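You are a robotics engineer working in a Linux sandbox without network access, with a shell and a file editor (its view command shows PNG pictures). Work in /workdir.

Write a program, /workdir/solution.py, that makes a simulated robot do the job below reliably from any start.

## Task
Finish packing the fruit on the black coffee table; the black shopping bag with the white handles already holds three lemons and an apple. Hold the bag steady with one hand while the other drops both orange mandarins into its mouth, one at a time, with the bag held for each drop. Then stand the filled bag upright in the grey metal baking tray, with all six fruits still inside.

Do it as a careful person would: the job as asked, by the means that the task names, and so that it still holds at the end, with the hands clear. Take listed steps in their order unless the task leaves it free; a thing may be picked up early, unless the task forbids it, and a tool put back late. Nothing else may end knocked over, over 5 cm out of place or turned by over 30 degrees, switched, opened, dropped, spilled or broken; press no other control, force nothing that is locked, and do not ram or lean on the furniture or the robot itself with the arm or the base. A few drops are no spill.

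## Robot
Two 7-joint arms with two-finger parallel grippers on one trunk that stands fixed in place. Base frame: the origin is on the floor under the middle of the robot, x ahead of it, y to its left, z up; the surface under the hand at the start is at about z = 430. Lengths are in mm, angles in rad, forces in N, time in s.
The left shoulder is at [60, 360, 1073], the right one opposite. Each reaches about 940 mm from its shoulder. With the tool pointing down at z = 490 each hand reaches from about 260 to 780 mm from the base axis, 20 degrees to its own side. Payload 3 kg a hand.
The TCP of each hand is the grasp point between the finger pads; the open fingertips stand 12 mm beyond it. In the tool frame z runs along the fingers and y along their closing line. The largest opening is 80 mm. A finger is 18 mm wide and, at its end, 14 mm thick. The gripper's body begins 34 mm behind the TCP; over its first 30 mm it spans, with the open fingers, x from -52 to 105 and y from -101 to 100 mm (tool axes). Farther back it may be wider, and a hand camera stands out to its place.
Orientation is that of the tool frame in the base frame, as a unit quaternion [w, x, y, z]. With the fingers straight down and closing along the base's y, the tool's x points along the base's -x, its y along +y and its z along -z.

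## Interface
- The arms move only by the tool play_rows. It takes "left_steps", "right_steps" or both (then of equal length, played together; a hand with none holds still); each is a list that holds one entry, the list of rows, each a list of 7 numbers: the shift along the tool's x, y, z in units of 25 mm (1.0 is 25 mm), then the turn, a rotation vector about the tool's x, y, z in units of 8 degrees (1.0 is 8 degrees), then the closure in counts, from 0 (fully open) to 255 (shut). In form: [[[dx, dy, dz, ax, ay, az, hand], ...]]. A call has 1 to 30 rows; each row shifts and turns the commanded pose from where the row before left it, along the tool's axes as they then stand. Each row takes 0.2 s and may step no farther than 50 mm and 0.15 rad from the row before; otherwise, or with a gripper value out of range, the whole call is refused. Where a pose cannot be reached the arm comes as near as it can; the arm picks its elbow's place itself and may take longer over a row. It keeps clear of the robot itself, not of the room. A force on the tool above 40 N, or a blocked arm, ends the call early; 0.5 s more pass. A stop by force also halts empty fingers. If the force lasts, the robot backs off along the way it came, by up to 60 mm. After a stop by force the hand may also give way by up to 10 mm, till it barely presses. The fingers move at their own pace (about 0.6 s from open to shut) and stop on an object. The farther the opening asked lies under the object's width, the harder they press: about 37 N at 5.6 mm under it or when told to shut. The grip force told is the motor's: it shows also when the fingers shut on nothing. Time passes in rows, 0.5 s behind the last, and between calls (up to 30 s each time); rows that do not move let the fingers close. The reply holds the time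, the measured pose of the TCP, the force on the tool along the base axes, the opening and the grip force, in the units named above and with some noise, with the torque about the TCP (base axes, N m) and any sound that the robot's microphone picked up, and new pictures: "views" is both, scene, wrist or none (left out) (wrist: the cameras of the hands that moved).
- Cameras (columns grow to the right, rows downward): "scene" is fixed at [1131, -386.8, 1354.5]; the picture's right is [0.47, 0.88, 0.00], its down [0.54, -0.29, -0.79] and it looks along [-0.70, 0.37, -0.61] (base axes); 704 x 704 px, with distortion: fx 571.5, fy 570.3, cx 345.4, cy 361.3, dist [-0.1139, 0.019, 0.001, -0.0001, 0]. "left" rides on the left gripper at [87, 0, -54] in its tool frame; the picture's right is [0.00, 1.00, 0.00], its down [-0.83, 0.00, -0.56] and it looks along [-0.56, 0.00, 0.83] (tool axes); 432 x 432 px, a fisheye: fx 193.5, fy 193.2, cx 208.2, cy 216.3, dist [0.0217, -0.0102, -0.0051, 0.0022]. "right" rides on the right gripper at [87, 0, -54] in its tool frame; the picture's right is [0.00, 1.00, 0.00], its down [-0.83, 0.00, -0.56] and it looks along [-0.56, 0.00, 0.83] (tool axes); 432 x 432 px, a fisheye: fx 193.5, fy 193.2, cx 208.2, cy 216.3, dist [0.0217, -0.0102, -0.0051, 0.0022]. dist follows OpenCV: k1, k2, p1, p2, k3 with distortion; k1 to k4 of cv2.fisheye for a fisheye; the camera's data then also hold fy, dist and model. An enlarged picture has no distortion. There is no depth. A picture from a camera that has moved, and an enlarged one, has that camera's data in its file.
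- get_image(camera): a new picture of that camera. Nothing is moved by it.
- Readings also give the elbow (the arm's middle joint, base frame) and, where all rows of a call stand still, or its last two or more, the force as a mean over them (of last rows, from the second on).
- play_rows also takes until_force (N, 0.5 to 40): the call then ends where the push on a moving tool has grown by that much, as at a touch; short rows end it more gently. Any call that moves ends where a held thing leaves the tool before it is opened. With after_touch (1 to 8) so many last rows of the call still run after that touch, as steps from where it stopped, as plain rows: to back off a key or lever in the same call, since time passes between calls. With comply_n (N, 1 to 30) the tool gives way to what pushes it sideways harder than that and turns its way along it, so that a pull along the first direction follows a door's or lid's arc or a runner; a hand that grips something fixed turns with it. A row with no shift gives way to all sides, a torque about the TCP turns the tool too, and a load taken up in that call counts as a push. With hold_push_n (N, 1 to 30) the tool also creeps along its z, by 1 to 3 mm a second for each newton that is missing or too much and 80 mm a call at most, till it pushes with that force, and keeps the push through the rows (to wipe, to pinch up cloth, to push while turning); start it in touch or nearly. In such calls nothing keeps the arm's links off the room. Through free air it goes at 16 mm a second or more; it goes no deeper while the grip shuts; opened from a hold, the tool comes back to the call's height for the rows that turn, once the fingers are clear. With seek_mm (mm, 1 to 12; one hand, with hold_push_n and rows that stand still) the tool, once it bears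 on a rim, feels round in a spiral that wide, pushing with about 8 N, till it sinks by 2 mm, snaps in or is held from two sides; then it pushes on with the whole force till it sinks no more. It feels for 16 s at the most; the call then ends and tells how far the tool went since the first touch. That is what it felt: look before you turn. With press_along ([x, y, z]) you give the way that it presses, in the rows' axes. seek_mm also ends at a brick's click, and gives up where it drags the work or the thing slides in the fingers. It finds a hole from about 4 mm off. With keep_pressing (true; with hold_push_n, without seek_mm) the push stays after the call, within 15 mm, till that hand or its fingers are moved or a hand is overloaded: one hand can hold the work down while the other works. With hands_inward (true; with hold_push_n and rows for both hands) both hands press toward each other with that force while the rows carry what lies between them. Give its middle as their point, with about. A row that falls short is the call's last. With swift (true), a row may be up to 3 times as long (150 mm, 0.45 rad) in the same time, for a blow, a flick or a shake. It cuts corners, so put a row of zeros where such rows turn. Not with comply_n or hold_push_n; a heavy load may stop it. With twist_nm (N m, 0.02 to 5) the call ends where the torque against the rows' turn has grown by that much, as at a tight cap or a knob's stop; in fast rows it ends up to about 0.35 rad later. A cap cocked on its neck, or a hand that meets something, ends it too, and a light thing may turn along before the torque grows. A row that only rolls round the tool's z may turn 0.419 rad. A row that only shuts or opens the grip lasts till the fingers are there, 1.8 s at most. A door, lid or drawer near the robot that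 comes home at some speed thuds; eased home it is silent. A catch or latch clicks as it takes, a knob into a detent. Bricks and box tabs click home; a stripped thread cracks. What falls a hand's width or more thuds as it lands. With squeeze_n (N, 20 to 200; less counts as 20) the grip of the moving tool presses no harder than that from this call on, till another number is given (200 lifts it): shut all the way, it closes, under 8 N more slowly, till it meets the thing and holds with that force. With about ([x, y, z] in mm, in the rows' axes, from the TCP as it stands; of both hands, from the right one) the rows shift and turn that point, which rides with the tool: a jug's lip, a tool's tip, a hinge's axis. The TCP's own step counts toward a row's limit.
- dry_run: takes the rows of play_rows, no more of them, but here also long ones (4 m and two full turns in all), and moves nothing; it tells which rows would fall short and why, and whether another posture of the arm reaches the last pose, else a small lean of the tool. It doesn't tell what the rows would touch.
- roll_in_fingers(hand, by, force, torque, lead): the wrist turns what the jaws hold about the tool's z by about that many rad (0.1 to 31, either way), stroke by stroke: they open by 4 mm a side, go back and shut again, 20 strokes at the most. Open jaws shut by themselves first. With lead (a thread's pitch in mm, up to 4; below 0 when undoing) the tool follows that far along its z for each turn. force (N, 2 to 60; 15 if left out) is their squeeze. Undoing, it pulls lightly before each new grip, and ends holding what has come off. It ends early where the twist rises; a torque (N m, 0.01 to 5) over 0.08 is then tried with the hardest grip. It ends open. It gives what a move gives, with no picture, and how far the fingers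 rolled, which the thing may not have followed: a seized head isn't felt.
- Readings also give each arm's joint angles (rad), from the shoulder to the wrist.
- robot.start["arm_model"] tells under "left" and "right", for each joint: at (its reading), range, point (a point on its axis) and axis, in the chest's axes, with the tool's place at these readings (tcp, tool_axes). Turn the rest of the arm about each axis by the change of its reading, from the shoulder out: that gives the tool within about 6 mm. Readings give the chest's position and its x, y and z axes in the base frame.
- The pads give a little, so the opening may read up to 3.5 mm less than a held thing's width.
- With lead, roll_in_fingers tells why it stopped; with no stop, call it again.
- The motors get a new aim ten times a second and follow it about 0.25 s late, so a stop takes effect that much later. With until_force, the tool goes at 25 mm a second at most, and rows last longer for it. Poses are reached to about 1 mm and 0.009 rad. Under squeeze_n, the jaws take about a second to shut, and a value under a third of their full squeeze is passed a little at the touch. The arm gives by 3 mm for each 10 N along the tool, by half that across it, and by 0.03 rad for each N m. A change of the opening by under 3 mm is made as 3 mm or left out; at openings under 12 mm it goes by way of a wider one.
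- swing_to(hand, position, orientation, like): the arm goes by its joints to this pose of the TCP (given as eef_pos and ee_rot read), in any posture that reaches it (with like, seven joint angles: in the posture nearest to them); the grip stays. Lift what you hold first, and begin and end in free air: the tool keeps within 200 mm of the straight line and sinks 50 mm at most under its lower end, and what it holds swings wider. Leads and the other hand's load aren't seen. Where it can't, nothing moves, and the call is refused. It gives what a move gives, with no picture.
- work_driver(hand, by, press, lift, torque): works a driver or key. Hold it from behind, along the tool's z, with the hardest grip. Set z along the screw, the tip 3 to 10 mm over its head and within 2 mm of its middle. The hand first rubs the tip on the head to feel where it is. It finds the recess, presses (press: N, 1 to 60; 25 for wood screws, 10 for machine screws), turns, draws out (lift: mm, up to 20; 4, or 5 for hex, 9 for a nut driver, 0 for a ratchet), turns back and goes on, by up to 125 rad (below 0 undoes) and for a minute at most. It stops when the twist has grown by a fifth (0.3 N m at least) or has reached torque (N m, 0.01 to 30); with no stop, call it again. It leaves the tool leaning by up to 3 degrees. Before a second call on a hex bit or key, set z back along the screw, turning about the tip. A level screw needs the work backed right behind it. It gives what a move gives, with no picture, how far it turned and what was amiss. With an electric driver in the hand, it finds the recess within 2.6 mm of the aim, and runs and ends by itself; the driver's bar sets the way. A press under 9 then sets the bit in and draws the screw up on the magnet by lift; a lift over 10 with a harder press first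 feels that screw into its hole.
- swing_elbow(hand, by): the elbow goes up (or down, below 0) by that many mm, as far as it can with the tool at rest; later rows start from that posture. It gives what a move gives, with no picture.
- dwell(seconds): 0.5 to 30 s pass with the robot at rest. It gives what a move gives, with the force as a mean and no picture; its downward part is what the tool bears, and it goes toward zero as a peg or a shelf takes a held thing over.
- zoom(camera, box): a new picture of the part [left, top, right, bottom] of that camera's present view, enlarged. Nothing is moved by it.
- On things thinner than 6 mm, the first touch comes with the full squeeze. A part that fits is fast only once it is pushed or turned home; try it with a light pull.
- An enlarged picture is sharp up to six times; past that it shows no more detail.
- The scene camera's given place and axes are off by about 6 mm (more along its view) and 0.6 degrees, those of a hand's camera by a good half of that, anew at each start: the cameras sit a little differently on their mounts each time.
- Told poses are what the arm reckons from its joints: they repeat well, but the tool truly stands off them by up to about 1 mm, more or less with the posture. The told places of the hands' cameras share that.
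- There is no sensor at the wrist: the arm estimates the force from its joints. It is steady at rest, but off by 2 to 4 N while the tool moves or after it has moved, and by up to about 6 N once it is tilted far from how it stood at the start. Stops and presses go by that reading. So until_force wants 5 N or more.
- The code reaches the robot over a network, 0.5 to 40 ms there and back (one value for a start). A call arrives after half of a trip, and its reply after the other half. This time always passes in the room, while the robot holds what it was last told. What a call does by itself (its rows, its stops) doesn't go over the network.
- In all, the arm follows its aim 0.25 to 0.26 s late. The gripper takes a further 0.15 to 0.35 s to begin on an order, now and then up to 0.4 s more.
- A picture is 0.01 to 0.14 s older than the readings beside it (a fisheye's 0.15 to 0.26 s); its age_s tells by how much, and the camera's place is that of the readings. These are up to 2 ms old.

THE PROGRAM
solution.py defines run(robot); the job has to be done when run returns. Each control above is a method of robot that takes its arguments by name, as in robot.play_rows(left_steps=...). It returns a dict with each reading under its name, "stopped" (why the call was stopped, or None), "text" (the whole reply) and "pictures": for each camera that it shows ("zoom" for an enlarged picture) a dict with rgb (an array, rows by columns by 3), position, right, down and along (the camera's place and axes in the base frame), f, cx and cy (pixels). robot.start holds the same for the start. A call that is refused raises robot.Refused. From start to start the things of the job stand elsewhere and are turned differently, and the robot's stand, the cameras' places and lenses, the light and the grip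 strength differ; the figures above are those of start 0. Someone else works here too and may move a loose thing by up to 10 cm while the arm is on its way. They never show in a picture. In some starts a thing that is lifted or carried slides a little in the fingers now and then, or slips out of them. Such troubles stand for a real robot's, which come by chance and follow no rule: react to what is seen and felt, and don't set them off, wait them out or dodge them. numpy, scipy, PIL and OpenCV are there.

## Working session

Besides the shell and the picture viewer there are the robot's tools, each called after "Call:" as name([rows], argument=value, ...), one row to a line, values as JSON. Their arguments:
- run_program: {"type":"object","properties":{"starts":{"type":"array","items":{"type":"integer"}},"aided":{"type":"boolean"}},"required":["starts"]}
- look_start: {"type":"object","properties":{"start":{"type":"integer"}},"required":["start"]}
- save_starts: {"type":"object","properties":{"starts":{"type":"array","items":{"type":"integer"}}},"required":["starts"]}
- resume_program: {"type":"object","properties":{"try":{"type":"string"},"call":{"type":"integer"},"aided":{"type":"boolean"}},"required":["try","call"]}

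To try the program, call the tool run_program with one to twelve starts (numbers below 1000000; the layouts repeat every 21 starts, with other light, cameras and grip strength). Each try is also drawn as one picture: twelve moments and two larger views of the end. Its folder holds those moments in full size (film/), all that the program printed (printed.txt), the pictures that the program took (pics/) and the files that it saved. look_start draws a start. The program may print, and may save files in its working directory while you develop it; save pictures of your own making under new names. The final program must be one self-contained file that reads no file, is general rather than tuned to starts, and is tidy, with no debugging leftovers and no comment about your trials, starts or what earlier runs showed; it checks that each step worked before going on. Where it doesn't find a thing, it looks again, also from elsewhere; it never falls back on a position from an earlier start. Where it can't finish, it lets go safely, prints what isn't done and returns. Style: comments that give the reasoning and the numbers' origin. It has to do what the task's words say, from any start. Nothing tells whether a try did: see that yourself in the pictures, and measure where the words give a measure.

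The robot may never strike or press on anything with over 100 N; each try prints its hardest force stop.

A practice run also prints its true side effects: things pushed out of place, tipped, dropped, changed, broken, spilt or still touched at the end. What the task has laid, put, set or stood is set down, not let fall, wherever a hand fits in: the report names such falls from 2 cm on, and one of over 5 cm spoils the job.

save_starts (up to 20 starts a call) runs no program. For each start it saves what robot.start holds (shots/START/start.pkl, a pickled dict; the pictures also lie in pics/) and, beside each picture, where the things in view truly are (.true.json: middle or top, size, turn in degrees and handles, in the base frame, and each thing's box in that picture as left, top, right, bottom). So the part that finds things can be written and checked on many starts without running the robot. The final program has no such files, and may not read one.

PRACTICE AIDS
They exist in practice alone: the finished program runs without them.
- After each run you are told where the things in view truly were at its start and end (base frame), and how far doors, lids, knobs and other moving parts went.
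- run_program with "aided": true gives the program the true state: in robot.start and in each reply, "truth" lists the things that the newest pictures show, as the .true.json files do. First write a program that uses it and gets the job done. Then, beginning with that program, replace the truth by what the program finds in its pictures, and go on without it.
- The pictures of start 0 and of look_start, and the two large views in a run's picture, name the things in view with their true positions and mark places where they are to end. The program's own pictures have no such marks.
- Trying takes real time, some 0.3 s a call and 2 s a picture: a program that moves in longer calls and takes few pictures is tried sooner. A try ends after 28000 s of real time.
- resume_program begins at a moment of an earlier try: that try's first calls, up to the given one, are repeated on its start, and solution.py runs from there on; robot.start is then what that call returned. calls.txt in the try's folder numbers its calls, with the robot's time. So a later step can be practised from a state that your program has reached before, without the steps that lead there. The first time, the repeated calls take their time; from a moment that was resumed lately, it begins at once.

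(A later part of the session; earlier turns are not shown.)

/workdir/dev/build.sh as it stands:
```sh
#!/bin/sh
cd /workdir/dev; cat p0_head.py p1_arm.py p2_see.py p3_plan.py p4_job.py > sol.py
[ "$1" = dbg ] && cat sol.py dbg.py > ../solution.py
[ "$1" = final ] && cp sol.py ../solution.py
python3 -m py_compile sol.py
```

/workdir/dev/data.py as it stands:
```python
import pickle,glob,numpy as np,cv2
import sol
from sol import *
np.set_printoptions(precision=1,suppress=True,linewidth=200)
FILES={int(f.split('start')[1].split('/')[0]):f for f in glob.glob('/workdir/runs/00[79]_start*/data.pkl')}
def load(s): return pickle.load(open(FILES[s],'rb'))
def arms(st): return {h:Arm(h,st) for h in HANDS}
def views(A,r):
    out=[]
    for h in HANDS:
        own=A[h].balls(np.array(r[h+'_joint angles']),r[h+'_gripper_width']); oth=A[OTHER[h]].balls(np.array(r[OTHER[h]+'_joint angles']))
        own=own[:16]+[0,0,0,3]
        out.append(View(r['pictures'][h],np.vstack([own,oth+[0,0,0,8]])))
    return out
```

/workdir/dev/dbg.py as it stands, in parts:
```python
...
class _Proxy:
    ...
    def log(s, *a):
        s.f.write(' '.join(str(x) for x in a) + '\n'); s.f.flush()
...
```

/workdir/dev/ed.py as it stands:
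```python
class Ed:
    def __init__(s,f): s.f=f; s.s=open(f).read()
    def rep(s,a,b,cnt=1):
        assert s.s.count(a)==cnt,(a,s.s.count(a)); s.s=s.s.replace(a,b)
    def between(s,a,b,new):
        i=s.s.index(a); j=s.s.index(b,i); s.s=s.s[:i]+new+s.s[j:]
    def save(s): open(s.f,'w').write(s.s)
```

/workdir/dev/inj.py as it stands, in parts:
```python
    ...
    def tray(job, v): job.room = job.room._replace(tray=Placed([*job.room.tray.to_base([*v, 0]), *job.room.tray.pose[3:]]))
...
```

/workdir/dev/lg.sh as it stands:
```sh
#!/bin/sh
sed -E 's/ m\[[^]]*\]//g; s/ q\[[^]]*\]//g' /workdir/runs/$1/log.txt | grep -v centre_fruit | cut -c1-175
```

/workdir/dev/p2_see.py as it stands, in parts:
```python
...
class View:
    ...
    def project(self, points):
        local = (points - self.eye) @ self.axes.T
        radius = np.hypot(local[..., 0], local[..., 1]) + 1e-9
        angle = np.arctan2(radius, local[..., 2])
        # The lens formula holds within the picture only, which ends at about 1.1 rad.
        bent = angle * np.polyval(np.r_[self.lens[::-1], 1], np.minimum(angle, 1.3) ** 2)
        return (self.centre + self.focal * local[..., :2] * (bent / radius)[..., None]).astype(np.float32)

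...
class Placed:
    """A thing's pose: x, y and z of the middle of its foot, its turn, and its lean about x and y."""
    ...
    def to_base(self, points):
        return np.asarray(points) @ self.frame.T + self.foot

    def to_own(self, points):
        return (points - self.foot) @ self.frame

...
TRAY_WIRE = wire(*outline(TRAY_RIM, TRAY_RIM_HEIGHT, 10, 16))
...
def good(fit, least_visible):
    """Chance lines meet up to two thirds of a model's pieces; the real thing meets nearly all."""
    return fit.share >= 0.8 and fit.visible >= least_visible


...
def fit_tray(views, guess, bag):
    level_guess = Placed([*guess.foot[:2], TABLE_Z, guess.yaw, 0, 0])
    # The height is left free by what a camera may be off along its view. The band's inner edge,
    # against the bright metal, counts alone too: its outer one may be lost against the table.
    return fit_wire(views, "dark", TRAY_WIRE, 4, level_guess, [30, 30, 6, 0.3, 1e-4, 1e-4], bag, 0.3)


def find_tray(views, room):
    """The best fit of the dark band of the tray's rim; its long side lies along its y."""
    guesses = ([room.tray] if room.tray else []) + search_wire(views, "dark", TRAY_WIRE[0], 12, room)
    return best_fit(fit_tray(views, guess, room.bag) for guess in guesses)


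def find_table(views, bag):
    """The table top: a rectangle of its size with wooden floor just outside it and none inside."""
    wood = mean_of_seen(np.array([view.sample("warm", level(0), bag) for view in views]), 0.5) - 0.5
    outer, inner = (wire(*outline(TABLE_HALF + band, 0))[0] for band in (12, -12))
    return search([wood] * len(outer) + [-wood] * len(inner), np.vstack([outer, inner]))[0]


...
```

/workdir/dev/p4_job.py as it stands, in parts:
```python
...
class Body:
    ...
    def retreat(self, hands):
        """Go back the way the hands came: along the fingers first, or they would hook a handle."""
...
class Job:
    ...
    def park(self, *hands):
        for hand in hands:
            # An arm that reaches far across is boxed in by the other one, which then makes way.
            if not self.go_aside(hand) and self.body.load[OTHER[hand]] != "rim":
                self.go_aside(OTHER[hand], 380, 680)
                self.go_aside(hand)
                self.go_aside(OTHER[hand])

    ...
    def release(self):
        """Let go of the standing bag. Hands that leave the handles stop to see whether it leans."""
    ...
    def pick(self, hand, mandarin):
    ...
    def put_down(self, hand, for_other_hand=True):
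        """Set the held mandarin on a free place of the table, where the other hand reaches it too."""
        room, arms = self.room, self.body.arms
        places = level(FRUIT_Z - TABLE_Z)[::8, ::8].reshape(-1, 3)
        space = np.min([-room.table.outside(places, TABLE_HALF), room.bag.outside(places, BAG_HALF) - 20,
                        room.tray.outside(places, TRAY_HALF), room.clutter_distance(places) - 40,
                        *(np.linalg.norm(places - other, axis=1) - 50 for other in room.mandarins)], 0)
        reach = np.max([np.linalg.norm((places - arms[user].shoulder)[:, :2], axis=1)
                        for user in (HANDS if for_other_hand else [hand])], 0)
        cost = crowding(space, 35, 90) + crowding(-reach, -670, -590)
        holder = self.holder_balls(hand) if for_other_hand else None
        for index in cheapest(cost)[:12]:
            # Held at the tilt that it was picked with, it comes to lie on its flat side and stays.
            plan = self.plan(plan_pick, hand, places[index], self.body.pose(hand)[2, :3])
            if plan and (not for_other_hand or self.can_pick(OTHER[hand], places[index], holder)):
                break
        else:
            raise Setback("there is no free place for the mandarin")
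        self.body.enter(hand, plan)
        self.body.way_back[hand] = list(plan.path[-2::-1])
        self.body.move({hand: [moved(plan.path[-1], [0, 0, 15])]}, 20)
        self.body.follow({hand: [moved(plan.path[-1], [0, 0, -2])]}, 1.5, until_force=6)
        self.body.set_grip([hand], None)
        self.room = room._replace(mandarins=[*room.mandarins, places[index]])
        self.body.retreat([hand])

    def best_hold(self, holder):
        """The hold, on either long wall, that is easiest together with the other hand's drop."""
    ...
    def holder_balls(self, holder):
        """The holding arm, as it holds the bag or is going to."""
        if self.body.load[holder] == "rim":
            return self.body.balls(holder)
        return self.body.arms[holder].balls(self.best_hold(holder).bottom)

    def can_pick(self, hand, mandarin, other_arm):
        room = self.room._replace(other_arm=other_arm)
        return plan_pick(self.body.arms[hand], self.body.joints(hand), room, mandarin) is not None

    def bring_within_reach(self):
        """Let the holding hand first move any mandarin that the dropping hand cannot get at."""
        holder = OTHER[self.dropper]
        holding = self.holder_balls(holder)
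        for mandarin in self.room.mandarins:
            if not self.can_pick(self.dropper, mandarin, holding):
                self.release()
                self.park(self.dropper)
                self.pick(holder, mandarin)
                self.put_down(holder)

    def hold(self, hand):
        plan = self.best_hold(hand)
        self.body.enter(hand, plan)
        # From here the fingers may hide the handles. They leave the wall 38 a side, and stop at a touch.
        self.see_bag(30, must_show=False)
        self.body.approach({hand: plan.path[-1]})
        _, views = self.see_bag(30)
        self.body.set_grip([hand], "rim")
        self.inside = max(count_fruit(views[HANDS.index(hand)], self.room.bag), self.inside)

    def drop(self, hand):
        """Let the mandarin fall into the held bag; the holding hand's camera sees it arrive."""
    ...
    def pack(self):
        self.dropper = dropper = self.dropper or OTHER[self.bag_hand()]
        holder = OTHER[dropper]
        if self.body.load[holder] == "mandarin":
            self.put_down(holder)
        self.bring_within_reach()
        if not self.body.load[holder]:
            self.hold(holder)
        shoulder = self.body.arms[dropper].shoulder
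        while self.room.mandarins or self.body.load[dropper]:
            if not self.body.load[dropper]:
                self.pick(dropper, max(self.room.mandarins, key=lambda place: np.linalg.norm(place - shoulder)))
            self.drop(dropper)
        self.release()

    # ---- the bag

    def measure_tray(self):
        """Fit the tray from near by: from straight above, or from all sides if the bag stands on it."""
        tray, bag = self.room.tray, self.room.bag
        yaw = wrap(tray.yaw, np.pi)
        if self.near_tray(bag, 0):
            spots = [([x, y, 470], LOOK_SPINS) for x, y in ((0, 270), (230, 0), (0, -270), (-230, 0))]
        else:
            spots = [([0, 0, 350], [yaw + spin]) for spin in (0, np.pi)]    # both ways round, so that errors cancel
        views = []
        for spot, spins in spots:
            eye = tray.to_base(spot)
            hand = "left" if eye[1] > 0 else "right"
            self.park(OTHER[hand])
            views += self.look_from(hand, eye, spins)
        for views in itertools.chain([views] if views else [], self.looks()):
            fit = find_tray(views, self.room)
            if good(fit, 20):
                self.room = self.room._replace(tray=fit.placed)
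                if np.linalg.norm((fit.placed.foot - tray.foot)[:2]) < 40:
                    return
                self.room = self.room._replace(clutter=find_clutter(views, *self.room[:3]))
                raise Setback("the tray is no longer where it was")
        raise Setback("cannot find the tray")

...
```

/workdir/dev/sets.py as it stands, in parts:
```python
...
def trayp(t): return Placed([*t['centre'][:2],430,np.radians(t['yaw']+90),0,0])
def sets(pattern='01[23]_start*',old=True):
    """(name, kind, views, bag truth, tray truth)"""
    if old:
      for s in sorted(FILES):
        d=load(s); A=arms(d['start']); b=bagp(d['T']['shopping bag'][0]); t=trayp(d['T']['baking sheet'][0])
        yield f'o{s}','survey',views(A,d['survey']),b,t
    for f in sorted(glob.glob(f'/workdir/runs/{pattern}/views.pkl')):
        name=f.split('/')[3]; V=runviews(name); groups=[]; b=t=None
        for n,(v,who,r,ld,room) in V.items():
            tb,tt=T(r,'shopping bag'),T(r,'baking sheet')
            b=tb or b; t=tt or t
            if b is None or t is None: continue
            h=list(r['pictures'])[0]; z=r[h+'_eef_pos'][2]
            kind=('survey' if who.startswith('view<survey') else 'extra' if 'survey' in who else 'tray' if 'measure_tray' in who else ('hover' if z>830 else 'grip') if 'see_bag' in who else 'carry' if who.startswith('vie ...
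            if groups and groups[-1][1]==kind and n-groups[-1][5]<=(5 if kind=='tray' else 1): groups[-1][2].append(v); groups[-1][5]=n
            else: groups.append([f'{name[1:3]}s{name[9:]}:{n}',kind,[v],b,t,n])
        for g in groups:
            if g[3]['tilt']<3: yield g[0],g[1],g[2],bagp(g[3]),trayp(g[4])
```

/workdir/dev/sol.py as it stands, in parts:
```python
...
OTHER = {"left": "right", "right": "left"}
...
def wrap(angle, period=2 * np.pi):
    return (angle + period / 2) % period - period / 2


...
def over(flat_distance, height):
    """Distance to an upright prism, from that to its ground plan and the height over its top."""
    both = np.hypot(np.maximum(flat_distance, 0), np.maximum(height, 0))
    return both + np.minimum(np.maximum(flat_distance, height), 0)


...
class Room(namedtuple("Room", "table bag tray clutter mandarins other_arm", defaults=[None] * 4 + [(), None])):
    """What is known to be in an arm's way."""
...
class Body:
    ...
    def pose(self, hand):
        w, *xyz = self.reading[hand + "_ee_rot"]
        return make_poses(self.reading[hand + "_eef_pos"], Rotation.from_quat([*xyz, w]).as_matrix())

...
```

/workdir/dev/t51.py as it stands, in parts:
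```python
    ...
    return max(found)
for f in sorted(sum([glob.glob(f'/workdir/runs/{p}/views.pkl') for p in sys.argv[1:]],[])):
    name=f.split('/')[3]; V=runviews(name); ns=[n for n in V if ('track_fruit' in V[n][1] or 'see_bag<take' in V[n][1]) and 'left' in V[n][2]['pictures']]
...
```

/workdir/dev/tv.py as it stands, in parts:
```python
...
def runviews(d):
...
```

View /workdir/runs/023_start134/film.png

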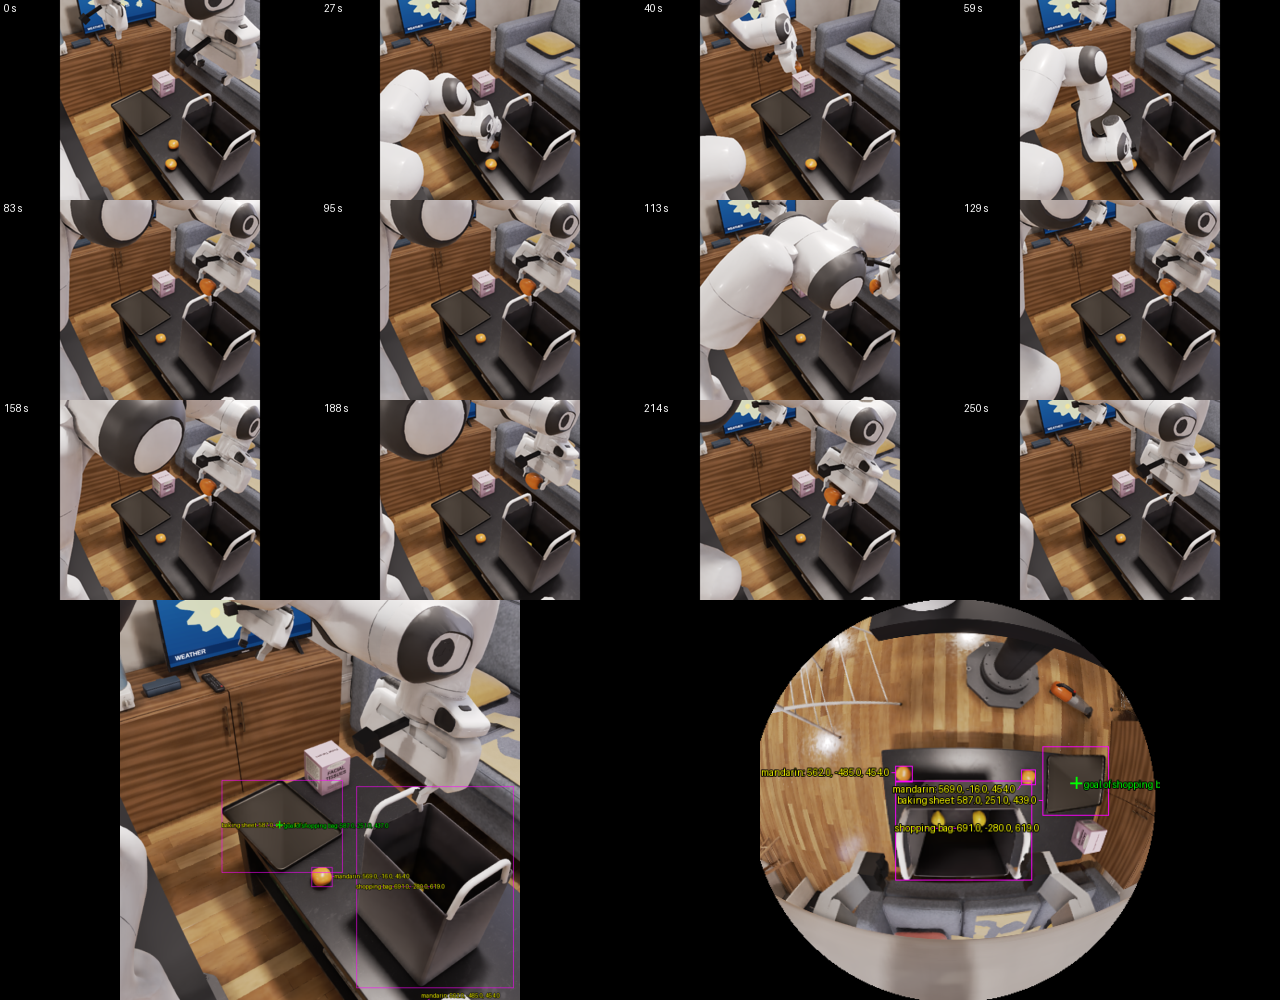

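```bash
cd /workdir/dev && ./lg.sh 023_start134 | sed -n '/^31 t70/,/^32 t76/p' | cut -c1-90 | uniq -c; ./lg.sh 023_start92 | grep -E "put_down|SETBACK|fruit_drift|plan_carry|note_bag" | cut -c1-150; cat tv.py | head -30
```

```text
      1 31 t70 play_ retreat<pick<bring_within_reach<pack<advance  | r [499, -176, 930] w55.3 F[2,
      1      plan_hold (4.3, [-98.0, 50.0, 289.0])
      1      plan_drop (3.3, [42.0, 0.0, 371.0])
      1      plan_hold (4.7, [98.0, 40.0, 289.0])
      1      plan_drop None
      1 SETBACK there is no free place for the mandarin
      1 32 t76 swing enter<go_aside<park<looks<survey<advance  | r [565, -290, 1009] w55.3 F[1, 2,
     note_bag ([688.1, -279.1, 430.0, 179.3, 0.0], 3.4, None)
13 t34 swing enter<put_down<bring_within_reach<pack<advan  | r [526, 27, 930] w54.7 F[2, -1, 2] dq0.03 dp0.7 
14 t37 play_ enter<put_down<bring_within_reach<pack<advan  | r [526, 26, 557] w53.5 F[2, -1, 0] 
15 t39 play_ put_down<bring_within_reach<pack<advance  | r [537, 17, 472] w53.5 F[1, -1, 2] 
16 t42 play_ put_down<bring_within_reach<pack<advance  | r [536, 15, 459] w53.5 F[1, -1, 2] STOP stopped in row 12 (right hand): the force on the tool
17 t44 play_ set_grip<put_down<bring_within_reach<pack<ad  | r [536, 15, 459] w79.9 F[1, -1, 2] 
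18 t48 play_ retreat<put_down<bring_within_reach<pack<adv  | r [527, 28, 930] w79.9 F[2, -2, 1] 
27 t70 swing enter<put_down<bring_within_reach<pack<advan  | r [527, -69, 930] w54.5 F[-1, -2, 1] dq0.00 dp0.4 
28 t72 play_ enter<put_down<bring_within_reach<pack<advan  | r [527, -69, 555] w54.5 F[2, -1, 1] 
29 t74 play_ put_down<bring_within_reach<pack<advance  | r [536, -80, 473] w54.5 F[1, -2, 0] 
30 t76 play_ put_down<bring_within_reach<pack<advance  | r [536, -79, 462] w54.5 F[1, -2, 1] STOP stopped in row 10 (right hand): the force on the too
31 t78 play_ set_grip<put_down<bring_within_reach<pack<ad  | r [536, -79, 462] w79.9 F[1, -2, 0] 
32 t83 play_ retreat<put_down<bring_within_reach<pack<adv  | r [526, -70, 930] w79.9 F[0, -2, 0] 
     note_bag ([686.4, -279.1, 430.0, 179.2, 0.0], 7.4, [589.6, 249.2, 431.2, 5.5, 0.0])
     note_bag ([688.6, -277.4, 430.0, 179.6, 0.0], 14.7, [589.6, 249.2, 431.2, 5.5, 0.0])
     plan_carry (3.6, [588.0, 252.1, 434.0, 186.4, 0.0], [[-1.0, 4.5, 1.0, 30.0, 0.0, 30.0, 0.0], [1.0, 4.5, 1.0, 15.0, 0.0, 30.0, 0.0]])
     note_bag ([688.8, -280.2, 430.0, 179.2, 0.0], 21.1, [588.0, 252.1, 433.9, 6.4, 0.0])
     fruit_drift [0.59, -2.0, -6.0, -10.0]
     fruit_drift [0.93, 20.0, 0.0, -5.0]
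     fruit_drift [0.8, -18.0, 0.0, 5.0]
     note_bag ([684.5, -280.0, 430.0, 177.8, 0.0], 26.4, [588.0, 252.1, 433.9, 6.4, 0.0])
     fruit_drift [0.53, 0.0, 2.0, 5.0]
     fruit_drift [0.85, 10.0, 0.0, -10.0]
     fruit_drift [0.7, -14.0, -12.0, -5.0]
     fruit_drift [0.86, 0.0, 2.0, -10.0]
     fruit_drift [0.88, 8.0, 2.0, 5.0]
     fruit_drift [0.71, 2.0, -10.0, 15.0]
     fruit_drift [0.78, 0.0, -2.0, 5.0]
     fruit_drift [0.57, 2.0, -8.0, 15.0]
     fruit_drift [0.86, 0.0, 8.0, -15.0]
     fruit_drift [0.75, 2.0, -10.0, 15.0]
     note_bag ([585.7, 257.2, 434.0, 183.1, 0.0], 32.4, [588.0, 252.1, 433.9, 6.4, 0.0])
from data import *
import sys
def runviews(d):
    st=load(0)['start']
    V=pickle.load(open(f'/workdir/runs/{d}/views.pkl','rb'))
    A=arms(st); out={}
    for n,who,r,ld,room in V:
        h=list(r['pictures'])[0]
        own=A[h].balls(np.array(r[h+'_joint angles']),r[h+'_gripper_width'])[:16]+[0,0,0,3]
        if ld and ld[h]=='mandarin': own=np.vstack([own,[*r[h+'_eef_pos'],FRUIT_RADIUS+8]])
        oth=A[OTHER[h]].balls(np.array(r[OTHER[h]+'_joint angles']),r[OTHER[h]+'_gripper_width'])+[0,0,0,8]
        out[n]=(View(r['pictures'][h],np.vstack([own,oth])),who,r,ld,room)
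    return out
if __name__=='__main__':
    V=runviews(sys.argv[1]); ims=[]
    for n in map(int,sys.argv[2:]):
        v,who,r,ld,room=V[n]; im=list(r['pictures'].values())[0]['rgb'][...,::-1].copy()
        im[v.free==0]=(im[v.free==0]*0.6+[80,0,0]).clip(0,255); ims.append(im)
    while len(ims)%3 and len(ims)>3: ims.append(ims[0]*0)
    cv2.imwrite('v.png',np.vstack([np.hstack(ims[i:i+3]) for i in range(0,len(ims),3)]))
```

```bash
cd /workdir/dev && cat > e54.py <<'E'
from ed import Ed
e=Ed('p4_job.py')
e.between('''    def bring_within_reach(self):''','''    def hold(self, hand):''','''    def next_mandarin(self):
        """A mandarin that the dropping hand gets at. If there is none, the holding hand first moves one over.

        Only one: the patch of table that both arms reach may have no room for two.
        """
        holder = OTHER[self.dropper]
        holding, shoulder = self.holder_balls(holder), self.body.arms[self.dropper].shoulder
        mandarins = sorted(self.room.mandarins, key=lambda place: np.linalg.norm(place - shoulder))
        for mandarin in mandarins:
            if self.can_pick(self.dropper, mandarin, holding):
                return mandarin
        self.release()
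        self.park(self.dropper)
        self.pick(holder, mandarins[0])
        return self.put_down(holder)

''')
e.between('''        self.bring_within_reach()''','''            self.drop(dropper)''','''        while self.room.mandarins or self.body.load[dropper]:
            mandarin = None if self.body.load[dropper] else self.next_mandarin()
            if not self.body.load[holder]:
                self.hold(holder)
            if mandarin is not None:
                self.pick(dropper, mandarin)
''')
e.rep('''        self.room = room._replace(mandarins=[*room.mandarins, places[index]])
        self.body.retreat([hand])
''','''        self.room = room._replace(mandarins=[*room.mandarins, places[index]])
        self.body.retreat([hand])
        return places[index]
''')
e.rep('''"""Set the held mandarin on a free place of the table, where the other hand reaches it too."""''','''"""Set the held mandarin on a free place of the table, where the other hand reaches it too. Gives that."""''')
e.save()
E
python3 e54.py && ./build.sh dbg; for s in 91 145 122 97; do echo == $s; ./lg.sh 023_start$s | grep -E "SETBACK|REFUSED|fruit_drift|plan_carry|put_down.*STOP" | sed 's/fruit_drift//' | cut -c1-130 | tr -s ' ' | tr '\n' ' '; echo; done
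```

```text
== 91
16 t41 play_ put_down<bring_within_reach<pack<advance | l [504, 16, 458] w55.4 F[0, 0, 0] STOP stopped in row 12 (left hand): the  plan_carry (3.8, [589.1, -283.5, 434.0, 7.6, 0.0], [[1.0, 4.5, 0.0, 30.0, 0.0, 30.0, 0.0], [-1.0, 4.5, 0.0, 15.0, 0.0, 30.0,   [0.68, 2.0, 2.0, 0.0]  [0.96, -14.0, 6.0, -5.0]  [0.88, 6.0, -4.0, 5.0]  [0.96, 0.0, 4.0, -10.0]  [0.95, -2.0, -2.0, 0.0]  [0.95, -2.0, 6.0, 0.0]  [0.91, 0.0, -2.0, 0.0]  [0.84, 0.0, 4.0, 5.0] 
== 145
 plan_carry (9.5, [572.5, -363.9, 434.0, -36.2, 0.0], [[1.0, -19.5, 0.0, 45.0, 0.0, 30.0, -18.0], [-1.0, 28.5, 0.0, 15.0, 0.0,  [0.6, 2.0, 4.0, -5.0]  [0.97, -14.0, -2.0, -5.0]  [0.95, 8.0, 4.0, 5.0]  [0.98, -4.0, 0.0, -5.0]  [0.92, 6.0, 0.0, 0.0]  [0.7, -2.0, 4.0, 10.0]  [0.85, 0.0, 6.0, 5.0]  [0.91, -4.0, 0.0, 10.0] 
== 122
22 swing_to enter<act<drop<pack<advance REFUSED it found no way there; nothing moved  plan_carry (8.3, [528.0, -364.6, 434.0, 105.3, 0.0], [[1.0, 28.5, 1.0, -15.0, 0.0, 15.0, 9.0], [-1.0, -19.5, 0.0, 15.0, 0.0,   [0.76, 0.0, -2.0, 0.0]  [0.95, -10.0, 2.0, -5.0]  [0.91, 8.0, -2.0, 5.0]  [0.96, -2.0, 0.0, -10.0]  [0.97, -10.0, -2.0, 5.0]  [0.93, 0.0, 6.0, 0.0]  [0.95, -2.0, 2.0, 5.0]  [0.8, 4.0, 2.0, 0.0]  [0.95, 0.0, -2.0, -5.0]  [0.92, -2.0, 2.0, 5.0] 
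== 97
 plan_carry (10.3, [458.2, -258.2, 434.0, 98.4, 0.0], [[1.0, 28.5, 1.0, -30.0, 0.0, 15.0, 0.0], [-1.0, -19.5, 0.0, 30.0, 0.0,   [0.75, 0.0, 0.0, 5.0]  [0.97, -4.0, 2.0, -5.0]  [0.93, 2.0, 2.0, 5.0]  [0.99, -2.0, 0.0, -5.0]  [0.97, 0.0, -6.0, 0.0]  [0.95, 4.0, 6.0, -5.0]  [0.93, 0.0, -2.0, 0.0]  [0.98, 2.0, 0.0, 5.0] 
```

```bash
cd /workdir/dev && for s in 91 145; do ./lg.sh 023_start$s | grep -E "measure_tray|find_tray" | cut -c1-140; echo; done; cat > t52.py <<'E'
from sets import *
import sys,re
# tray error at measure_tray against the truth told after the runs
TR={}
for f in glob.glob('/workdir/runs/02[1-9]_start*/'):
    print(f, sorted(__import__('os').listdir(f))); break
E
python3 t52.py; grep -l "truly" ../runs/023_start91/* 2>/dev/null
```

```text
     find_tray ([568.4, -287.2, 431.6, 7.7, 0.0], 0.95, 40)
     find_tray ([567.1, -286.6, 431.2, 7.5, 0.0], 0.97, 40)
70 t149 swing enter<look_from<measure_tray<stand_in_tray<a  | r [613, -281, 930] w80.0 F[-1, 0, -2] dq0.03 dp0.6 
71 t151 play_ enter<look_from<measure_tray<stand_in_tray<a  | r [615, -281, 690] w80.0 F[0, 0, -1] 
72 t151 get_i view<look_from<measure_tray<stand_in_tray<ad  right 
73 t153 play_ retreat<look_from<measure_tray<stand_in_tray  | r [613, -282, 930] w80.0 F[0, 1, -1] 
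74 t158 swing enter<look_from<measure_tray<stand_in_tray<a  | r [501, -296, 930] w80.0 F[0, 0, 1] dq0.06 dp0.4 
75 t160 play_ enter<look_from<measure_tray<stand_in_tray<a  | r [501, -297, 706] w80.0 F[-2, 1, 2] 
76 t160 get_i view<look_from<measure_tray<stand_in_tray<ad  right 
77 t162 play_ retreat<look_from<measure_tray<stand_in_tray  | r [499, -297, 929] w80.0 F[0, 2, 0] 
     find_tray ([589.1, -283.5, 433.7, 7.6, 0.0], 1.0, 40)

     find_tray ([557.4, -364.7, 431.4, -36.3, 0.0], 1.0, 40)
     find_tray ([556.7, -365.3, 431.4, -36.4, 0.0], 1.0, 40)
56 t114 swing enter<look_from<measure_tray<stand_in_tray<a  | r [594, -392, 930] w79.7 F[2, -1, 3] dq0.02 dp0.5 
57 t116 play_ enter<look_from<measure_tray<stand_in_tray<a  | r [594, -391, 689] w79.7 F[-1, -2, 3] 
58 t116 get_i view<look_from<measure_tray<stand_in_tray<ad  right 
59 t119 play_ retreat<look_from<measure_tray<stand_in_tray  | r [593, -391, 930] w79.7 F[-1, 0, 0] 
60 t123 swing enter<look_from<measure_tray<stand_in_tray<a  | r [502, -324, 930] w79.7 F[1, 0, 0] dq0.04 dp0.3 
61 t125 play_ enter<look_from<measure_tray<stand_in_tray<a  | r [502, -324, 705] w79.7 F[0, 1, -1] 
62 t125 get_i view<look_from<measure_tray<stand_in_tray<ad  right 
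63 t128 play_ retreat<look_from<measure_tray<stand_in_tray  | r [502, -324, 931] w79.7 F[0, 0, -1] 
     find_tray ([572.5, -363.9, 433.5, -36.2, 0.0], 1.0, 40)

/workdir/runs/022_start70/ ['calls.txt', 'film', 'film.png', 'log.txt', 'pics', 'printed.txt', 'solution.py', 'views.pkl']
../runs/023_start91/solution.py
```

```bash
cd /workdir/dev && cat > t52.py <<'E'
from sets import *
import sys
name=sys.argv[1]; tr=Placed([*map(float,sys.argv[2:4]),430,np.radians(float(sys.argv[4])+90),0,0])
V=runviews(name); ns=[n for n in V if 'measure_tray' in V[n][1]][:2]
vs=[V[n][0] for n in ns]; room=Room(*[Placed(p) for p in V[ns[0]][4]])
fit=find_tray(vs,room); print('both',fit.placed.pose.round(2), tr.to_own(fit.placed.foot).round(1))
for g in (tr,room.tray):
  for v in ([vs[0]],[vs[1]],vs): f=fit_tray(v,g,room.bag); print(tr.to_own(f.placed.foot).round(1),f.share,f.visible)
ims=[]
for n in ns:
    v=V[n][0]; rgb=list(V[n][2]['pictures'].values())[0]['rgb'][...,::-1].copy()
    g=np.stack(np.meshgrid(np.arange(-170,170,0.6),np.arange(-210,210,0.6),10.),-1)[:,:,0]
    im=cv2.remap(rgb,v.project(tr.to_base(g)),None,cv2.INTER_CUBIC); im=np.clip(im*1.5,0,255).astype(np.uint8)
    for pl,c in((tr,(0,255,0)),(fit.placed,(0,0,255))):
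        for p in tr.to_own(pl.to_base(TRAY_WIRE[0])): cv2.circle(im,(int((p[0]+170)/0.6),int((p[1]+210)/0.6)),2,c,-1)
    ims.append(im)
cv2.imwrite('v.png',np.hstack(ims))
E
python3 t52.py 023_start91 578 -284 -82
```

```text
both [ 589.1 -283.5  433.7    0.1   -0.    -0. ] [11.  -1.   3.7]
[-4.1  0.2  4.1] 1.0 38
[11.2 -2.1  3.7] 1.0 40
[-4.2 -1.   3.9] 0.95 40
[-4.2  0.   4.2] 1.0 38
[11.1 -2.1  3.8] 1.0 40
[-4.2 -1.   3.9] 0.95 40
```

View /workdir/dev/v.png

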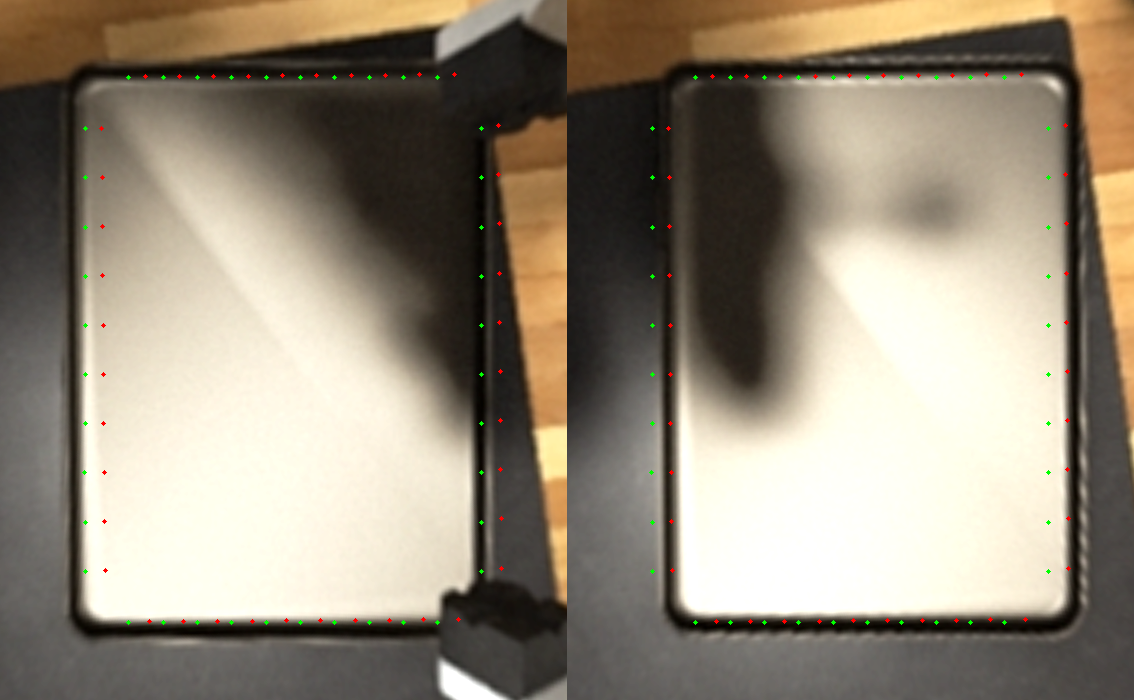

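```bash
cd /workdir/dev && cat data.py | head -20; cat > t53.py <<'E'
from sets import *
import sys
A=[];B=[]
for f in sorted(sum([glob.glob(f'/workdir/runs/{p}/views.pkl') for p in sys.argv[1:]],[])):
    name=f.split('/')[3]; s=int(name.split('start')[1]); 
    try: V=runviews(name)
    except Exception as e: continue
    tr=trayp(load(s%21)['T']['baking sheet'][0])
    ns=[n for n in V if 'look_from<measure_tray' in V[n][1]]
    ns=[n for n in ns if n-ns[0]<=5]
    if not ns: continue
    vs=[V[n][0] for n in ns]; room=Room(*[Placed(p) for p in V[ns[0]][4]])
    fit=find_tray(vs,room); sep=[fit_tray([v],fit.placed,room.bag) for v in vs]; sep2=[find_tray([v],room) for v in vs]
    e=lambda p: np.r_[tr.to_own(p.foot)[:2],np.degrees(wrap(p.yaw-tr.yaw,np.pi))]
    a=e(fit.placed); b=np.mean([e(x.placed) for x in sep],0); c=np.mean([e(x.placed) for x in sep2],0)
    A.append(a);B.append(b)
    print(name[1:].replace('_start',' '),len(ns),a.round(1),b.round(1),[e(x.placed)[:2].round().tolist()+[round(x.share,2)] for x in sep],'!' if abs(b-c).max()>1.5 else '',flush=True)
print(np.sqrt(np.mean(np.square(A),0)),np.sqrt(np.mean(np.square(B),0)),np.abs(A).max(0),np.abs(B).max(0),np.mean(B,0))
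E
time python3 t53.py '019*' '02*'
```

```text
import pickle,glob,numpy as np,cv2
import sol
from sol import *
np.set_printoptions(precision=1,suppress=True,linewidth=200)
FILES={int(f.split('start')[1].split('/')[0]):f for f in glob.glob('/workdir/runs/00[79]_start*/data.pkl')}
def load(s): return pickle.load(open(FILES[s],'rb'))
def arms(st): return {h:Arm(h,st) for h in HANDS}
def views(A,r):
    out=[]
    for h in HANDS:
        own=A[h].balls(np.array(r[h+'_joint angles']),r[h+'_gripper_width']); oth=A[OTHER[h]].balls(np.array(r[OTHER[h]+'_joint angles']))
        own=own[:16]+[0,0,0,3]
        out.append(View(r['pictures'][h],np.vstack([own,oth+[0,0,0,8]])))
    return out
19 42 2 [-1.7  0.7  0.2] [-1.8  0.4  0.2] [[-2.0, 3.0, np.float64(1.0)], [-1.0, -2.0, np.float64(1.0)]] 
19 43 2 [ 1.1  1.  -0. ] [ 0.2  2.5 -0.1] [[3.0, 7.0, np.float64(1.0)], [-3.0, -2.0, np.float64(1.0)]] 
19 45 2 [-2.7  1.   0.3] [-3.3 -0.1  0.2] [[-2.0, 2.0, np.float64(1.0)], [-5.0, -2.0, np.float64(1.0)]] 
19 51 2 [-2.2 -3.2  0.5] [-2.9 -2.4  0.4] [[-1.0, -5.0, np.float64(1.0)], [-5.0, -0.0, np.float64(1.0)]] 
19 53 2 [-3.1 -0.3 -0. ] [-2.3 -0.4  0. ] [[0.0, 1.0, np.float64(1.0)], [-5.0, -2.0, np.float64(1.0)]] 
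19 54 2 [ 0.3 -3.9 -0.1] [ 0.5 -3.9  0.1] [[3.0, -6.0, np.float64(1.0)], [-2.0, -1.0, np.float64(1.0)]] 
19 56 2 [-2.6 -1.5 -0.3] [-2.6 -1.5  0.1] [[-1.0, 1.0, np.float64(1.0)], [-4.0, -4.0, np.float64(1.0)]] 
19 62 1 [ 1.1 -4.1  0.3] [ 1.2 -4.1  0.2] [[1.0, -4.0, np.float64(1.0)]] 
20 1 2 [ 0.6  2.2 -0.4] [ 0.4  2.  -0.4] [[0.0, 1.0, np.float64(1.0)], [0.0, 3.0, np.float64(1.0)]] 
20 12 2 [-5.  -3.5 -0.1] [-1.2 -3.5 -0.3] [[-7.0, -3.0, np.float64(1.0)], [4.0, -4.0, np.float64(1.0)]] 
20 20 1 [-1.1  2.2 -0.5] [-1.1  2.1 -0.5] [[-1.0, 2.0, np.float64(1.0)]] 
20 3 2 [-2.8  3.  -0. ] [-2.5  1.1 -0.2] [[-3.0, 4.0, np.float64(1.0)], [-2.0, -2.0, np.float64(1.0)]] 
21 67 2 [-1.6 -1.2 -0.3] [-1.6 -1.4 -0.4] [[-1.0, -3.0, np.float64(1.0)], [-2.0, 0.0, np.float64(1.0)]] 
21 69 2 [-2.   3.2  0.1] [-2.3  3.1  0.2] [[-2.0, 2.0, np.float64(1.0)], [-3.0, 4.0, np.float64(1.0)]] 
21 75 2 [-0.5 -2.7  0.4] [-0.4 -2.8  0.1] [[-3.0, -2.0, np.float64(1.0)], [2.0, -4.0, np.float64(1.0)]] 
21 76 2 [-1.4 -0.4 -0.7] [-1.4 -0.  -0.8] [[-2.0, 1.0, np.float64(1.0)], [-1.0, -1.0, np.float64(1.0)]] 
21 78 2 [ 1.5 -3.7  0.7] [ 1.4 -4.1  0.8] [[3.0, -2.0, np.float64(1.0)], [-0.0, -6.0, np.float64(1.0)]] 
21 80 2 [-0.  -0.8  0.5] [-0.2 -0.8  0.4] [[-1.0, 0.0, np.float64(1.0)], [1.0, -2.0, np.float64(1.0)]] 
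21 81 2 [-0.4 -3.3  0.3] [-0.2 -3.2  0. ] [[2.0, -2.0, np.float64(1.0)], [-2.0, -4.0, np.float64(1.0)]] 
21 82 2 [-2.8 -2.9 -0.4] [-2.7 -2.9 -0.3] [[-1.0, -4.0, np.float64(1.0)], [-4.0, -2.0, np.float64(1.0)]] 
22 101 2 [-2.1 -1.4  0.1] [-2.1 -1.3  0.1] [[-2.0, -1.0, np.float64(1.0)], [-2.0, -2.0, np.float64(1.0)]] 
22 103 2 [-2.5 -1.  -0.4] [-1.9 -0.9 -0.3] [[0.0, -0.0, np.float64(1.0)], [-4.0, -1.0, np.float64(1.0)]] 
22 124 2 [-1.5 -2.3 -0.1] [-1.5 -2.4 -0.1] [[-1.0, -4.0, np.float64(1.0)], [-2.0, -1.0, np.float64(1.0)]] 
22 63 2 [-2.6 -0.5  0. ] [-2.5 -0.4  0. ] [[-3.0, -0.0, np.float64(1.0)], [-2.0, -1.0, np.float64(1.0)]] 
22 65 2 [-0.5  0.3  0.4] [-0.6  0.6  0.4] [[-2.0, -2.0, np.float64(1.0)], [1.0, 4.0, np.float64(1.0)]] 
22 68 2 [ 0.8 -0.8 -0.3] [ 0.6 -0.8 -0.2] [[2.0, -0.0, np.float64(1.0)], [-1.0, -1.0, np.float64(1.0)]] 
22 71 2 [ 2.8 -1.9  0.6] [ 2.7 -1.8  0.6] [[1.0, -2.0, np.float64(1.0)], [4.0, -1.0, np.float64(1.0)]] 
23 122 2 [0.8 0.8 0.3] [0.6 0.6 0.4] [[2.0, 2.0, np.float64(1.0)], [-1.0, -1.0, np.float64(1.0)]] 
23 145 2 [-8.3 -1.3 -0.2] [-3.6 -0.8 -0.2] [[2.0, 2.0, np.float64(1.0)], [-9.0, -3.0, np.float64(1.0)]] 
23 91 2 [11.  -1.  -0.4] [ 3.5 -1.1 -0.3] [[-4.0, -0.0, np.float64(1.0)], [11.0, -2.0, np.float64(1.0)]] 
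23 92 2 [1.1 1.  0.4] [2.2 0.9 0.1] [[6.0, -2.0, np.float64(1.0)], [-1.0, 3.0, np.float64(1.0)]] 
23 97 2 [-0.5 -0.7 -0.7] [-0.2 -0.9 -0.6] [[1.0, -3.0, np.float64(1.0)], [-2.0, 1.0, np.float64(1.0)]] 
[3.1 2.2 0.4] [1.9 2.1 0.3] [11.   4.1  0.7] [3.6 4.1 0.8] [-0.8 -0.9 -0. ]
real	0m49.008s
user	0m45.345s
sys	0m3.146s
```

```bash
cd /workdir/dev && cat > e55.py <<'E'
from ed import Ed
e=Ed('p2_see.py')
e.rep('''def find_table(views, bag):''','''def mean_tray(views, tray, bag):
    """The mean of the views that show the tray whole. Where two disagree, a joint fit sides with one."""
    fits = [fit_tray([view], tray, bag) for view in views]
    return Placed(np.mean([fit.placed.pose for fit in fits if good(fit, 32)] or [tray.pose], 0))


def find_table(views, bag):''')
e.save()
e=Ed('p4_job.py')
e.rep('''                self.room = self.room._replace(tray=fit.placed)
''','''                self.room = self.room._replace(tray=mean_tray(views, fit.placed, bag))
''')
e.save()
E
python3 e55.py && ./build.sh dbg; python3 - <<'E'
import sys; sys.path.insert(0,'/workdir/dev')
from sets import *
import glob
for f in sorted(glob.glob('/workdir/runs/02[1-3]*/views.pkl')):
    name=f.split('/')[3]; V=runviews(name); s=int(name.split('start')[1])
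    ns=[n for n in V if 'look_from<measure_tray' in V[n][1]]
    if not ns: continue
    tr=trayp(load(s%21)['T']['baking sheet'][0]); groups=[]
    for n in ns:
        if groups and n-groups[-1][-1]<=6: groups[-1].append(n)
        else: groups.append([n])
    o=[]
    for g in groups[:3]:
        vs=[V[n][0] for n in g]; room=Room(*[Placed(p) for p in V[g[0]][4]]); fit=find_tray(vs,room)
        o.append((len(g),[int(fit_tray([v],fit.placed,room.bag).visible) for v in vs],tr.to_own(fit.placed.foot)[:2].round().tolist(),tr.to_own(mean_tray(vs,fit.placed,room.bag).foot)[:2].round().tolist()))
    if len(o)>1 or min(o[0][1])<35: print(name,*o)
E
```

```text
021_start82 (2, [37, 40], [-3.0, -3.0], [-3.0, -3.0]) (4, [0, 13, 14, 7], [-1.0, 2.0], [-1.0, 2.0]) (4, [0, 15, 14, 6], [-1.0, 3.0], [-1.0, 3.0])
022_start124 (2, [38, 40], [-2.0, -2.0], [-2.0, -2.0]) (4, [11, 5, 12, 13], [5.0, 0.0], [5.0, 0.0]) (4, [7, 11, 14, 12], [-2.0, 0.0], [-2.0, 0.0])
022_start71 (2, [38, 40], [3.0, -2.0], [3.0, -2.0]) (2, [38, 40], [5.0, -1.0], [4.0, -1.0]) (2, [38, 40], [4.0, -2.0], [3.0, -2.0])
```

```bash
cd /workdir/dev && python3 - <<'E'
from sets import *
import re
for f in sorted(glob.glob('/workdir/runs/0[12]*/log.txt')):
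    name=f.split('/')[3]; s=int(name.split('start')[1]); M=np.array([m['centre'][:2] for m in load(s%21)['T']['mandarin']])
    t=open(f).read(); P=[np.array(eval(x))[:2] for x in re.findall(r'set_grip<pick.*\| [lr] (\[[^\]]*\]) w',t)]
    put=[np.array(eval(x))[:2] for x in re.findall(r'set_grip<put_down.*\| [lr] (\[[^\]]*\]) w',t)]
    M=np.vstack([M,*put])
    d=[round(float(np.linalg.norm(M-p,axis=1).min())) for p in P]
    if d and max(d)>7: print(name,d,re.findall('SETBACK.*',t)[:3])
E
```

```text
013_start2 [10, 4] ['SETBACK the right hand does not hold the bag', 'SETBACK cannot find the bag', 'SETBACK cannot find the bag']
013_start7 [6, 8, 6] ['SETBACK the right hand does not hold the bag', 'SETBACK the bag has moved', 'SETBACK the bag has moved']
015_start2 [9, 2] []
016_start19 [4, 8] []
016_start29 [5, 3, 0, 10] []
016_start39 [6, 8] ["SETBACK stopped in row 10 (left hand): the force on the tool changed by as much as was asked; the commanded pose now lies on the row's line, as far along as the tool got"]
018_start26 [6, 8] ['SETBACK the bag is no longer where it was', 'SETBACK the bag is no longer where it was']
019_start43 [6, 9] []
021_start81 [3, 8] []
022_start101 [8, 4] []
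022_start103 [5, 8] []
022_start71 [7, 5, 3, 8] ['SETBACK the bag is not where the hands are', 'SETBACK the bag is not where the hands are', 'SETBACK the bag is not where the hands are']
023_start145 [9, 9] []
```

Call:
run_program(starts=[113,155,96,102,112,166])

```text
start 113: the program ran to its end; ended at 305 s after 172 calls; force stops 0; side effects: none; picture: runs/024_start113/film.png
truly, at the start (base frame, mm): shopping bag middle [691.0, -280.0, 619.0], turned -180.0 degrees; mandarin middle [522.0, -185.0, 454.0], turned 141.0 degrees; mandarin middle [605.0, -89.0, 454.0], turned 91.0 degrees; baking sheet middle [587.0, 251.0, 439.0], turned -83.0 degrees
truly, at the end (base frame, mm): shopping bag middle [586.0, 257.0, 623.0], turned -177.0 degrees; mandarin middle [544.0, 253.0, 462.0], turned 152.0 degrees; mandarin middle [653.0, 289.0, 467.0], turned 129.0 degrees; baking sheet middle [587.0, 251.0, 439.0], turned -84.0 degrees
Done: the bag stands in the tray with all its fruit.

start 155: the program ran to its end; ended at 302 s after 172 calls; force stops 0; side effects: none; picture: runs/024_start155/film.png
truly, at the start (base frame, mm): shopping bag middle [691.0, -280.0, 619.0], turned -180.0 degrees; mandarin middle [522.0, -185.0, 454.0], turned 141.0 degrees; mandarin middle [605.0, -89.0, 454.0], turned 91.0 degrees; baking sheet middle [587.0, 251.0, 439.0], turned -83.0 degrees
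truly, at the end (base frame, mm): shopping bag middle [589.0, 253.0, 623.0], turned -175.0 degrees; mandarin middle [571.0, 236.0, 462.0], turned -157.0 degrees; mandarin middle [654.0, 287.0, 467.0], turned 91.0 degrees; baking sheet middle [587.0, 251.0, 439.0], turned -83.0 degrees
Done: the bag stands in the tray with all its fruit.

start 96: the program ran to its end; ended at 206 s after 111 calls; force stops 0; side effects: none; picture: runs/024_start96/film.png
truly, at the start (base frame, mm): shopping bag middle [440.0, 224.0, 619.0], turned 0.0 degrees; mandarin middle [557.0, -32.0, 454.0], turned 23.0 degrees; mandarin middle [343.0, 23.0, 454.0], turned 52.0 degrees; baking sheet middle [568.0, -295.0, 439.0], turned 6.0 degrees
truly, at the end (base frame, mm): shopping bag middle [570.0, -298.0, 623.0], turned 97.0 degrees; mandarin middle [598.0, -267.0, 465.0], turned -51.0 degrees; mandarin middle [517.0, -269.0, 466.0], turned -141.0 degrees; baking sheet middle [568.0, -295.0, 439.0], turned 6.0 degrees
Done: the bag stands in the tray with all its fruit.

start 102: the program ran to its end; ended at 218 s after 125 calls; force stops 0; side effects: none; picture: runs/024_start102/film.png
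truly, at the start (base frame, mm): shopping bag middle [356.0, 230.0, 619.0], turned 0.0 degrees; mandarin middle [484.0, 36.0, 454.0], turned -155.0 degrees; mandarin middle [301.0, 41.0, 454.0], turned 51.0 degrees; baking sheet middle [505.0, -318.0, 439.0], turned 12.0 degrees
truly, at the end (base frame, mm): shopping bag middle [506.0, -319.0, 623.0], turned 103.0 degrees; mandarin middle [520.0, -345.0, 466.0], turned 135.0 degrees; mandarin middle [501.0, -252.0, 463.0], turned 124.0 degrees; baking sheet middle [505.0, -318.0, 439.0], turned 12.0 degrees
Done: the bag stands in the tray with all its fruit.

start 112: the program ran to its end; ended at 244 s after 137 calls; force stops 0; side effects: none; picture: runs/024_start112/film.png
truly, at the start (base frame, mm): shopping bag middle [440.0, 314.0, 619.0], turned 0.0 degrees; mandarin middle [598.0, 227.0, 454.0], turned -176.0 degrees; mandarin middle [385.0, 116.0, 454.0], turned -153.0 degrees; baking sheet middle [578.0, -284.0, 439.0], turned -82.0 degrees
truly, at the end (base frame, mm): shopping bag middle [577.0, -281.0, 623.0], turned 9.0 degrees; mandarin middle [585.0, -243.0, 465.0], turned 78.0 degrees; mandarin middle [617.0, -291.0, 462.0], turned 3.0 degrees; baking sheet middle [578.0, -284.0, 439.0], turned -82.0 degrees
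Done: the bag stands in the tray with all its fruit.

start 166: the program ran to its end; ended at 190 s after 113 calls; force stops 0; side effects: none; picture: runs/024_start166/film.png
truly, at the start (base frame, mm): shopping bag middle [399.0, 180.0, 619.0], turned 0.0 degrees; mandarin middle [546.0, 15.0, 454.0], turned -96.0 degrees; mandarin middle [359.0, -29.0, 454.0], turned 54.0 degrees; baking sheet middle [565.0, -360.0, 439.0], turned 54.0 degrees
truly, at the end (base frame, mm): shopping bag middle [573.0, -353.0, 623.0], turned -36.0 degrees; mandarin middle [624.0, -395.0, 465.0], turned 111.0 degrees; mandarin middle [576.0, -369.0, 466.0], turned 45.0 degrees; baking sheet middle [565.0, -360.0, 439.0], turned 54.0 degrees
Setback: it found no way there; nothing moved
Done: the bag stands in the tray with all its fruit.
```

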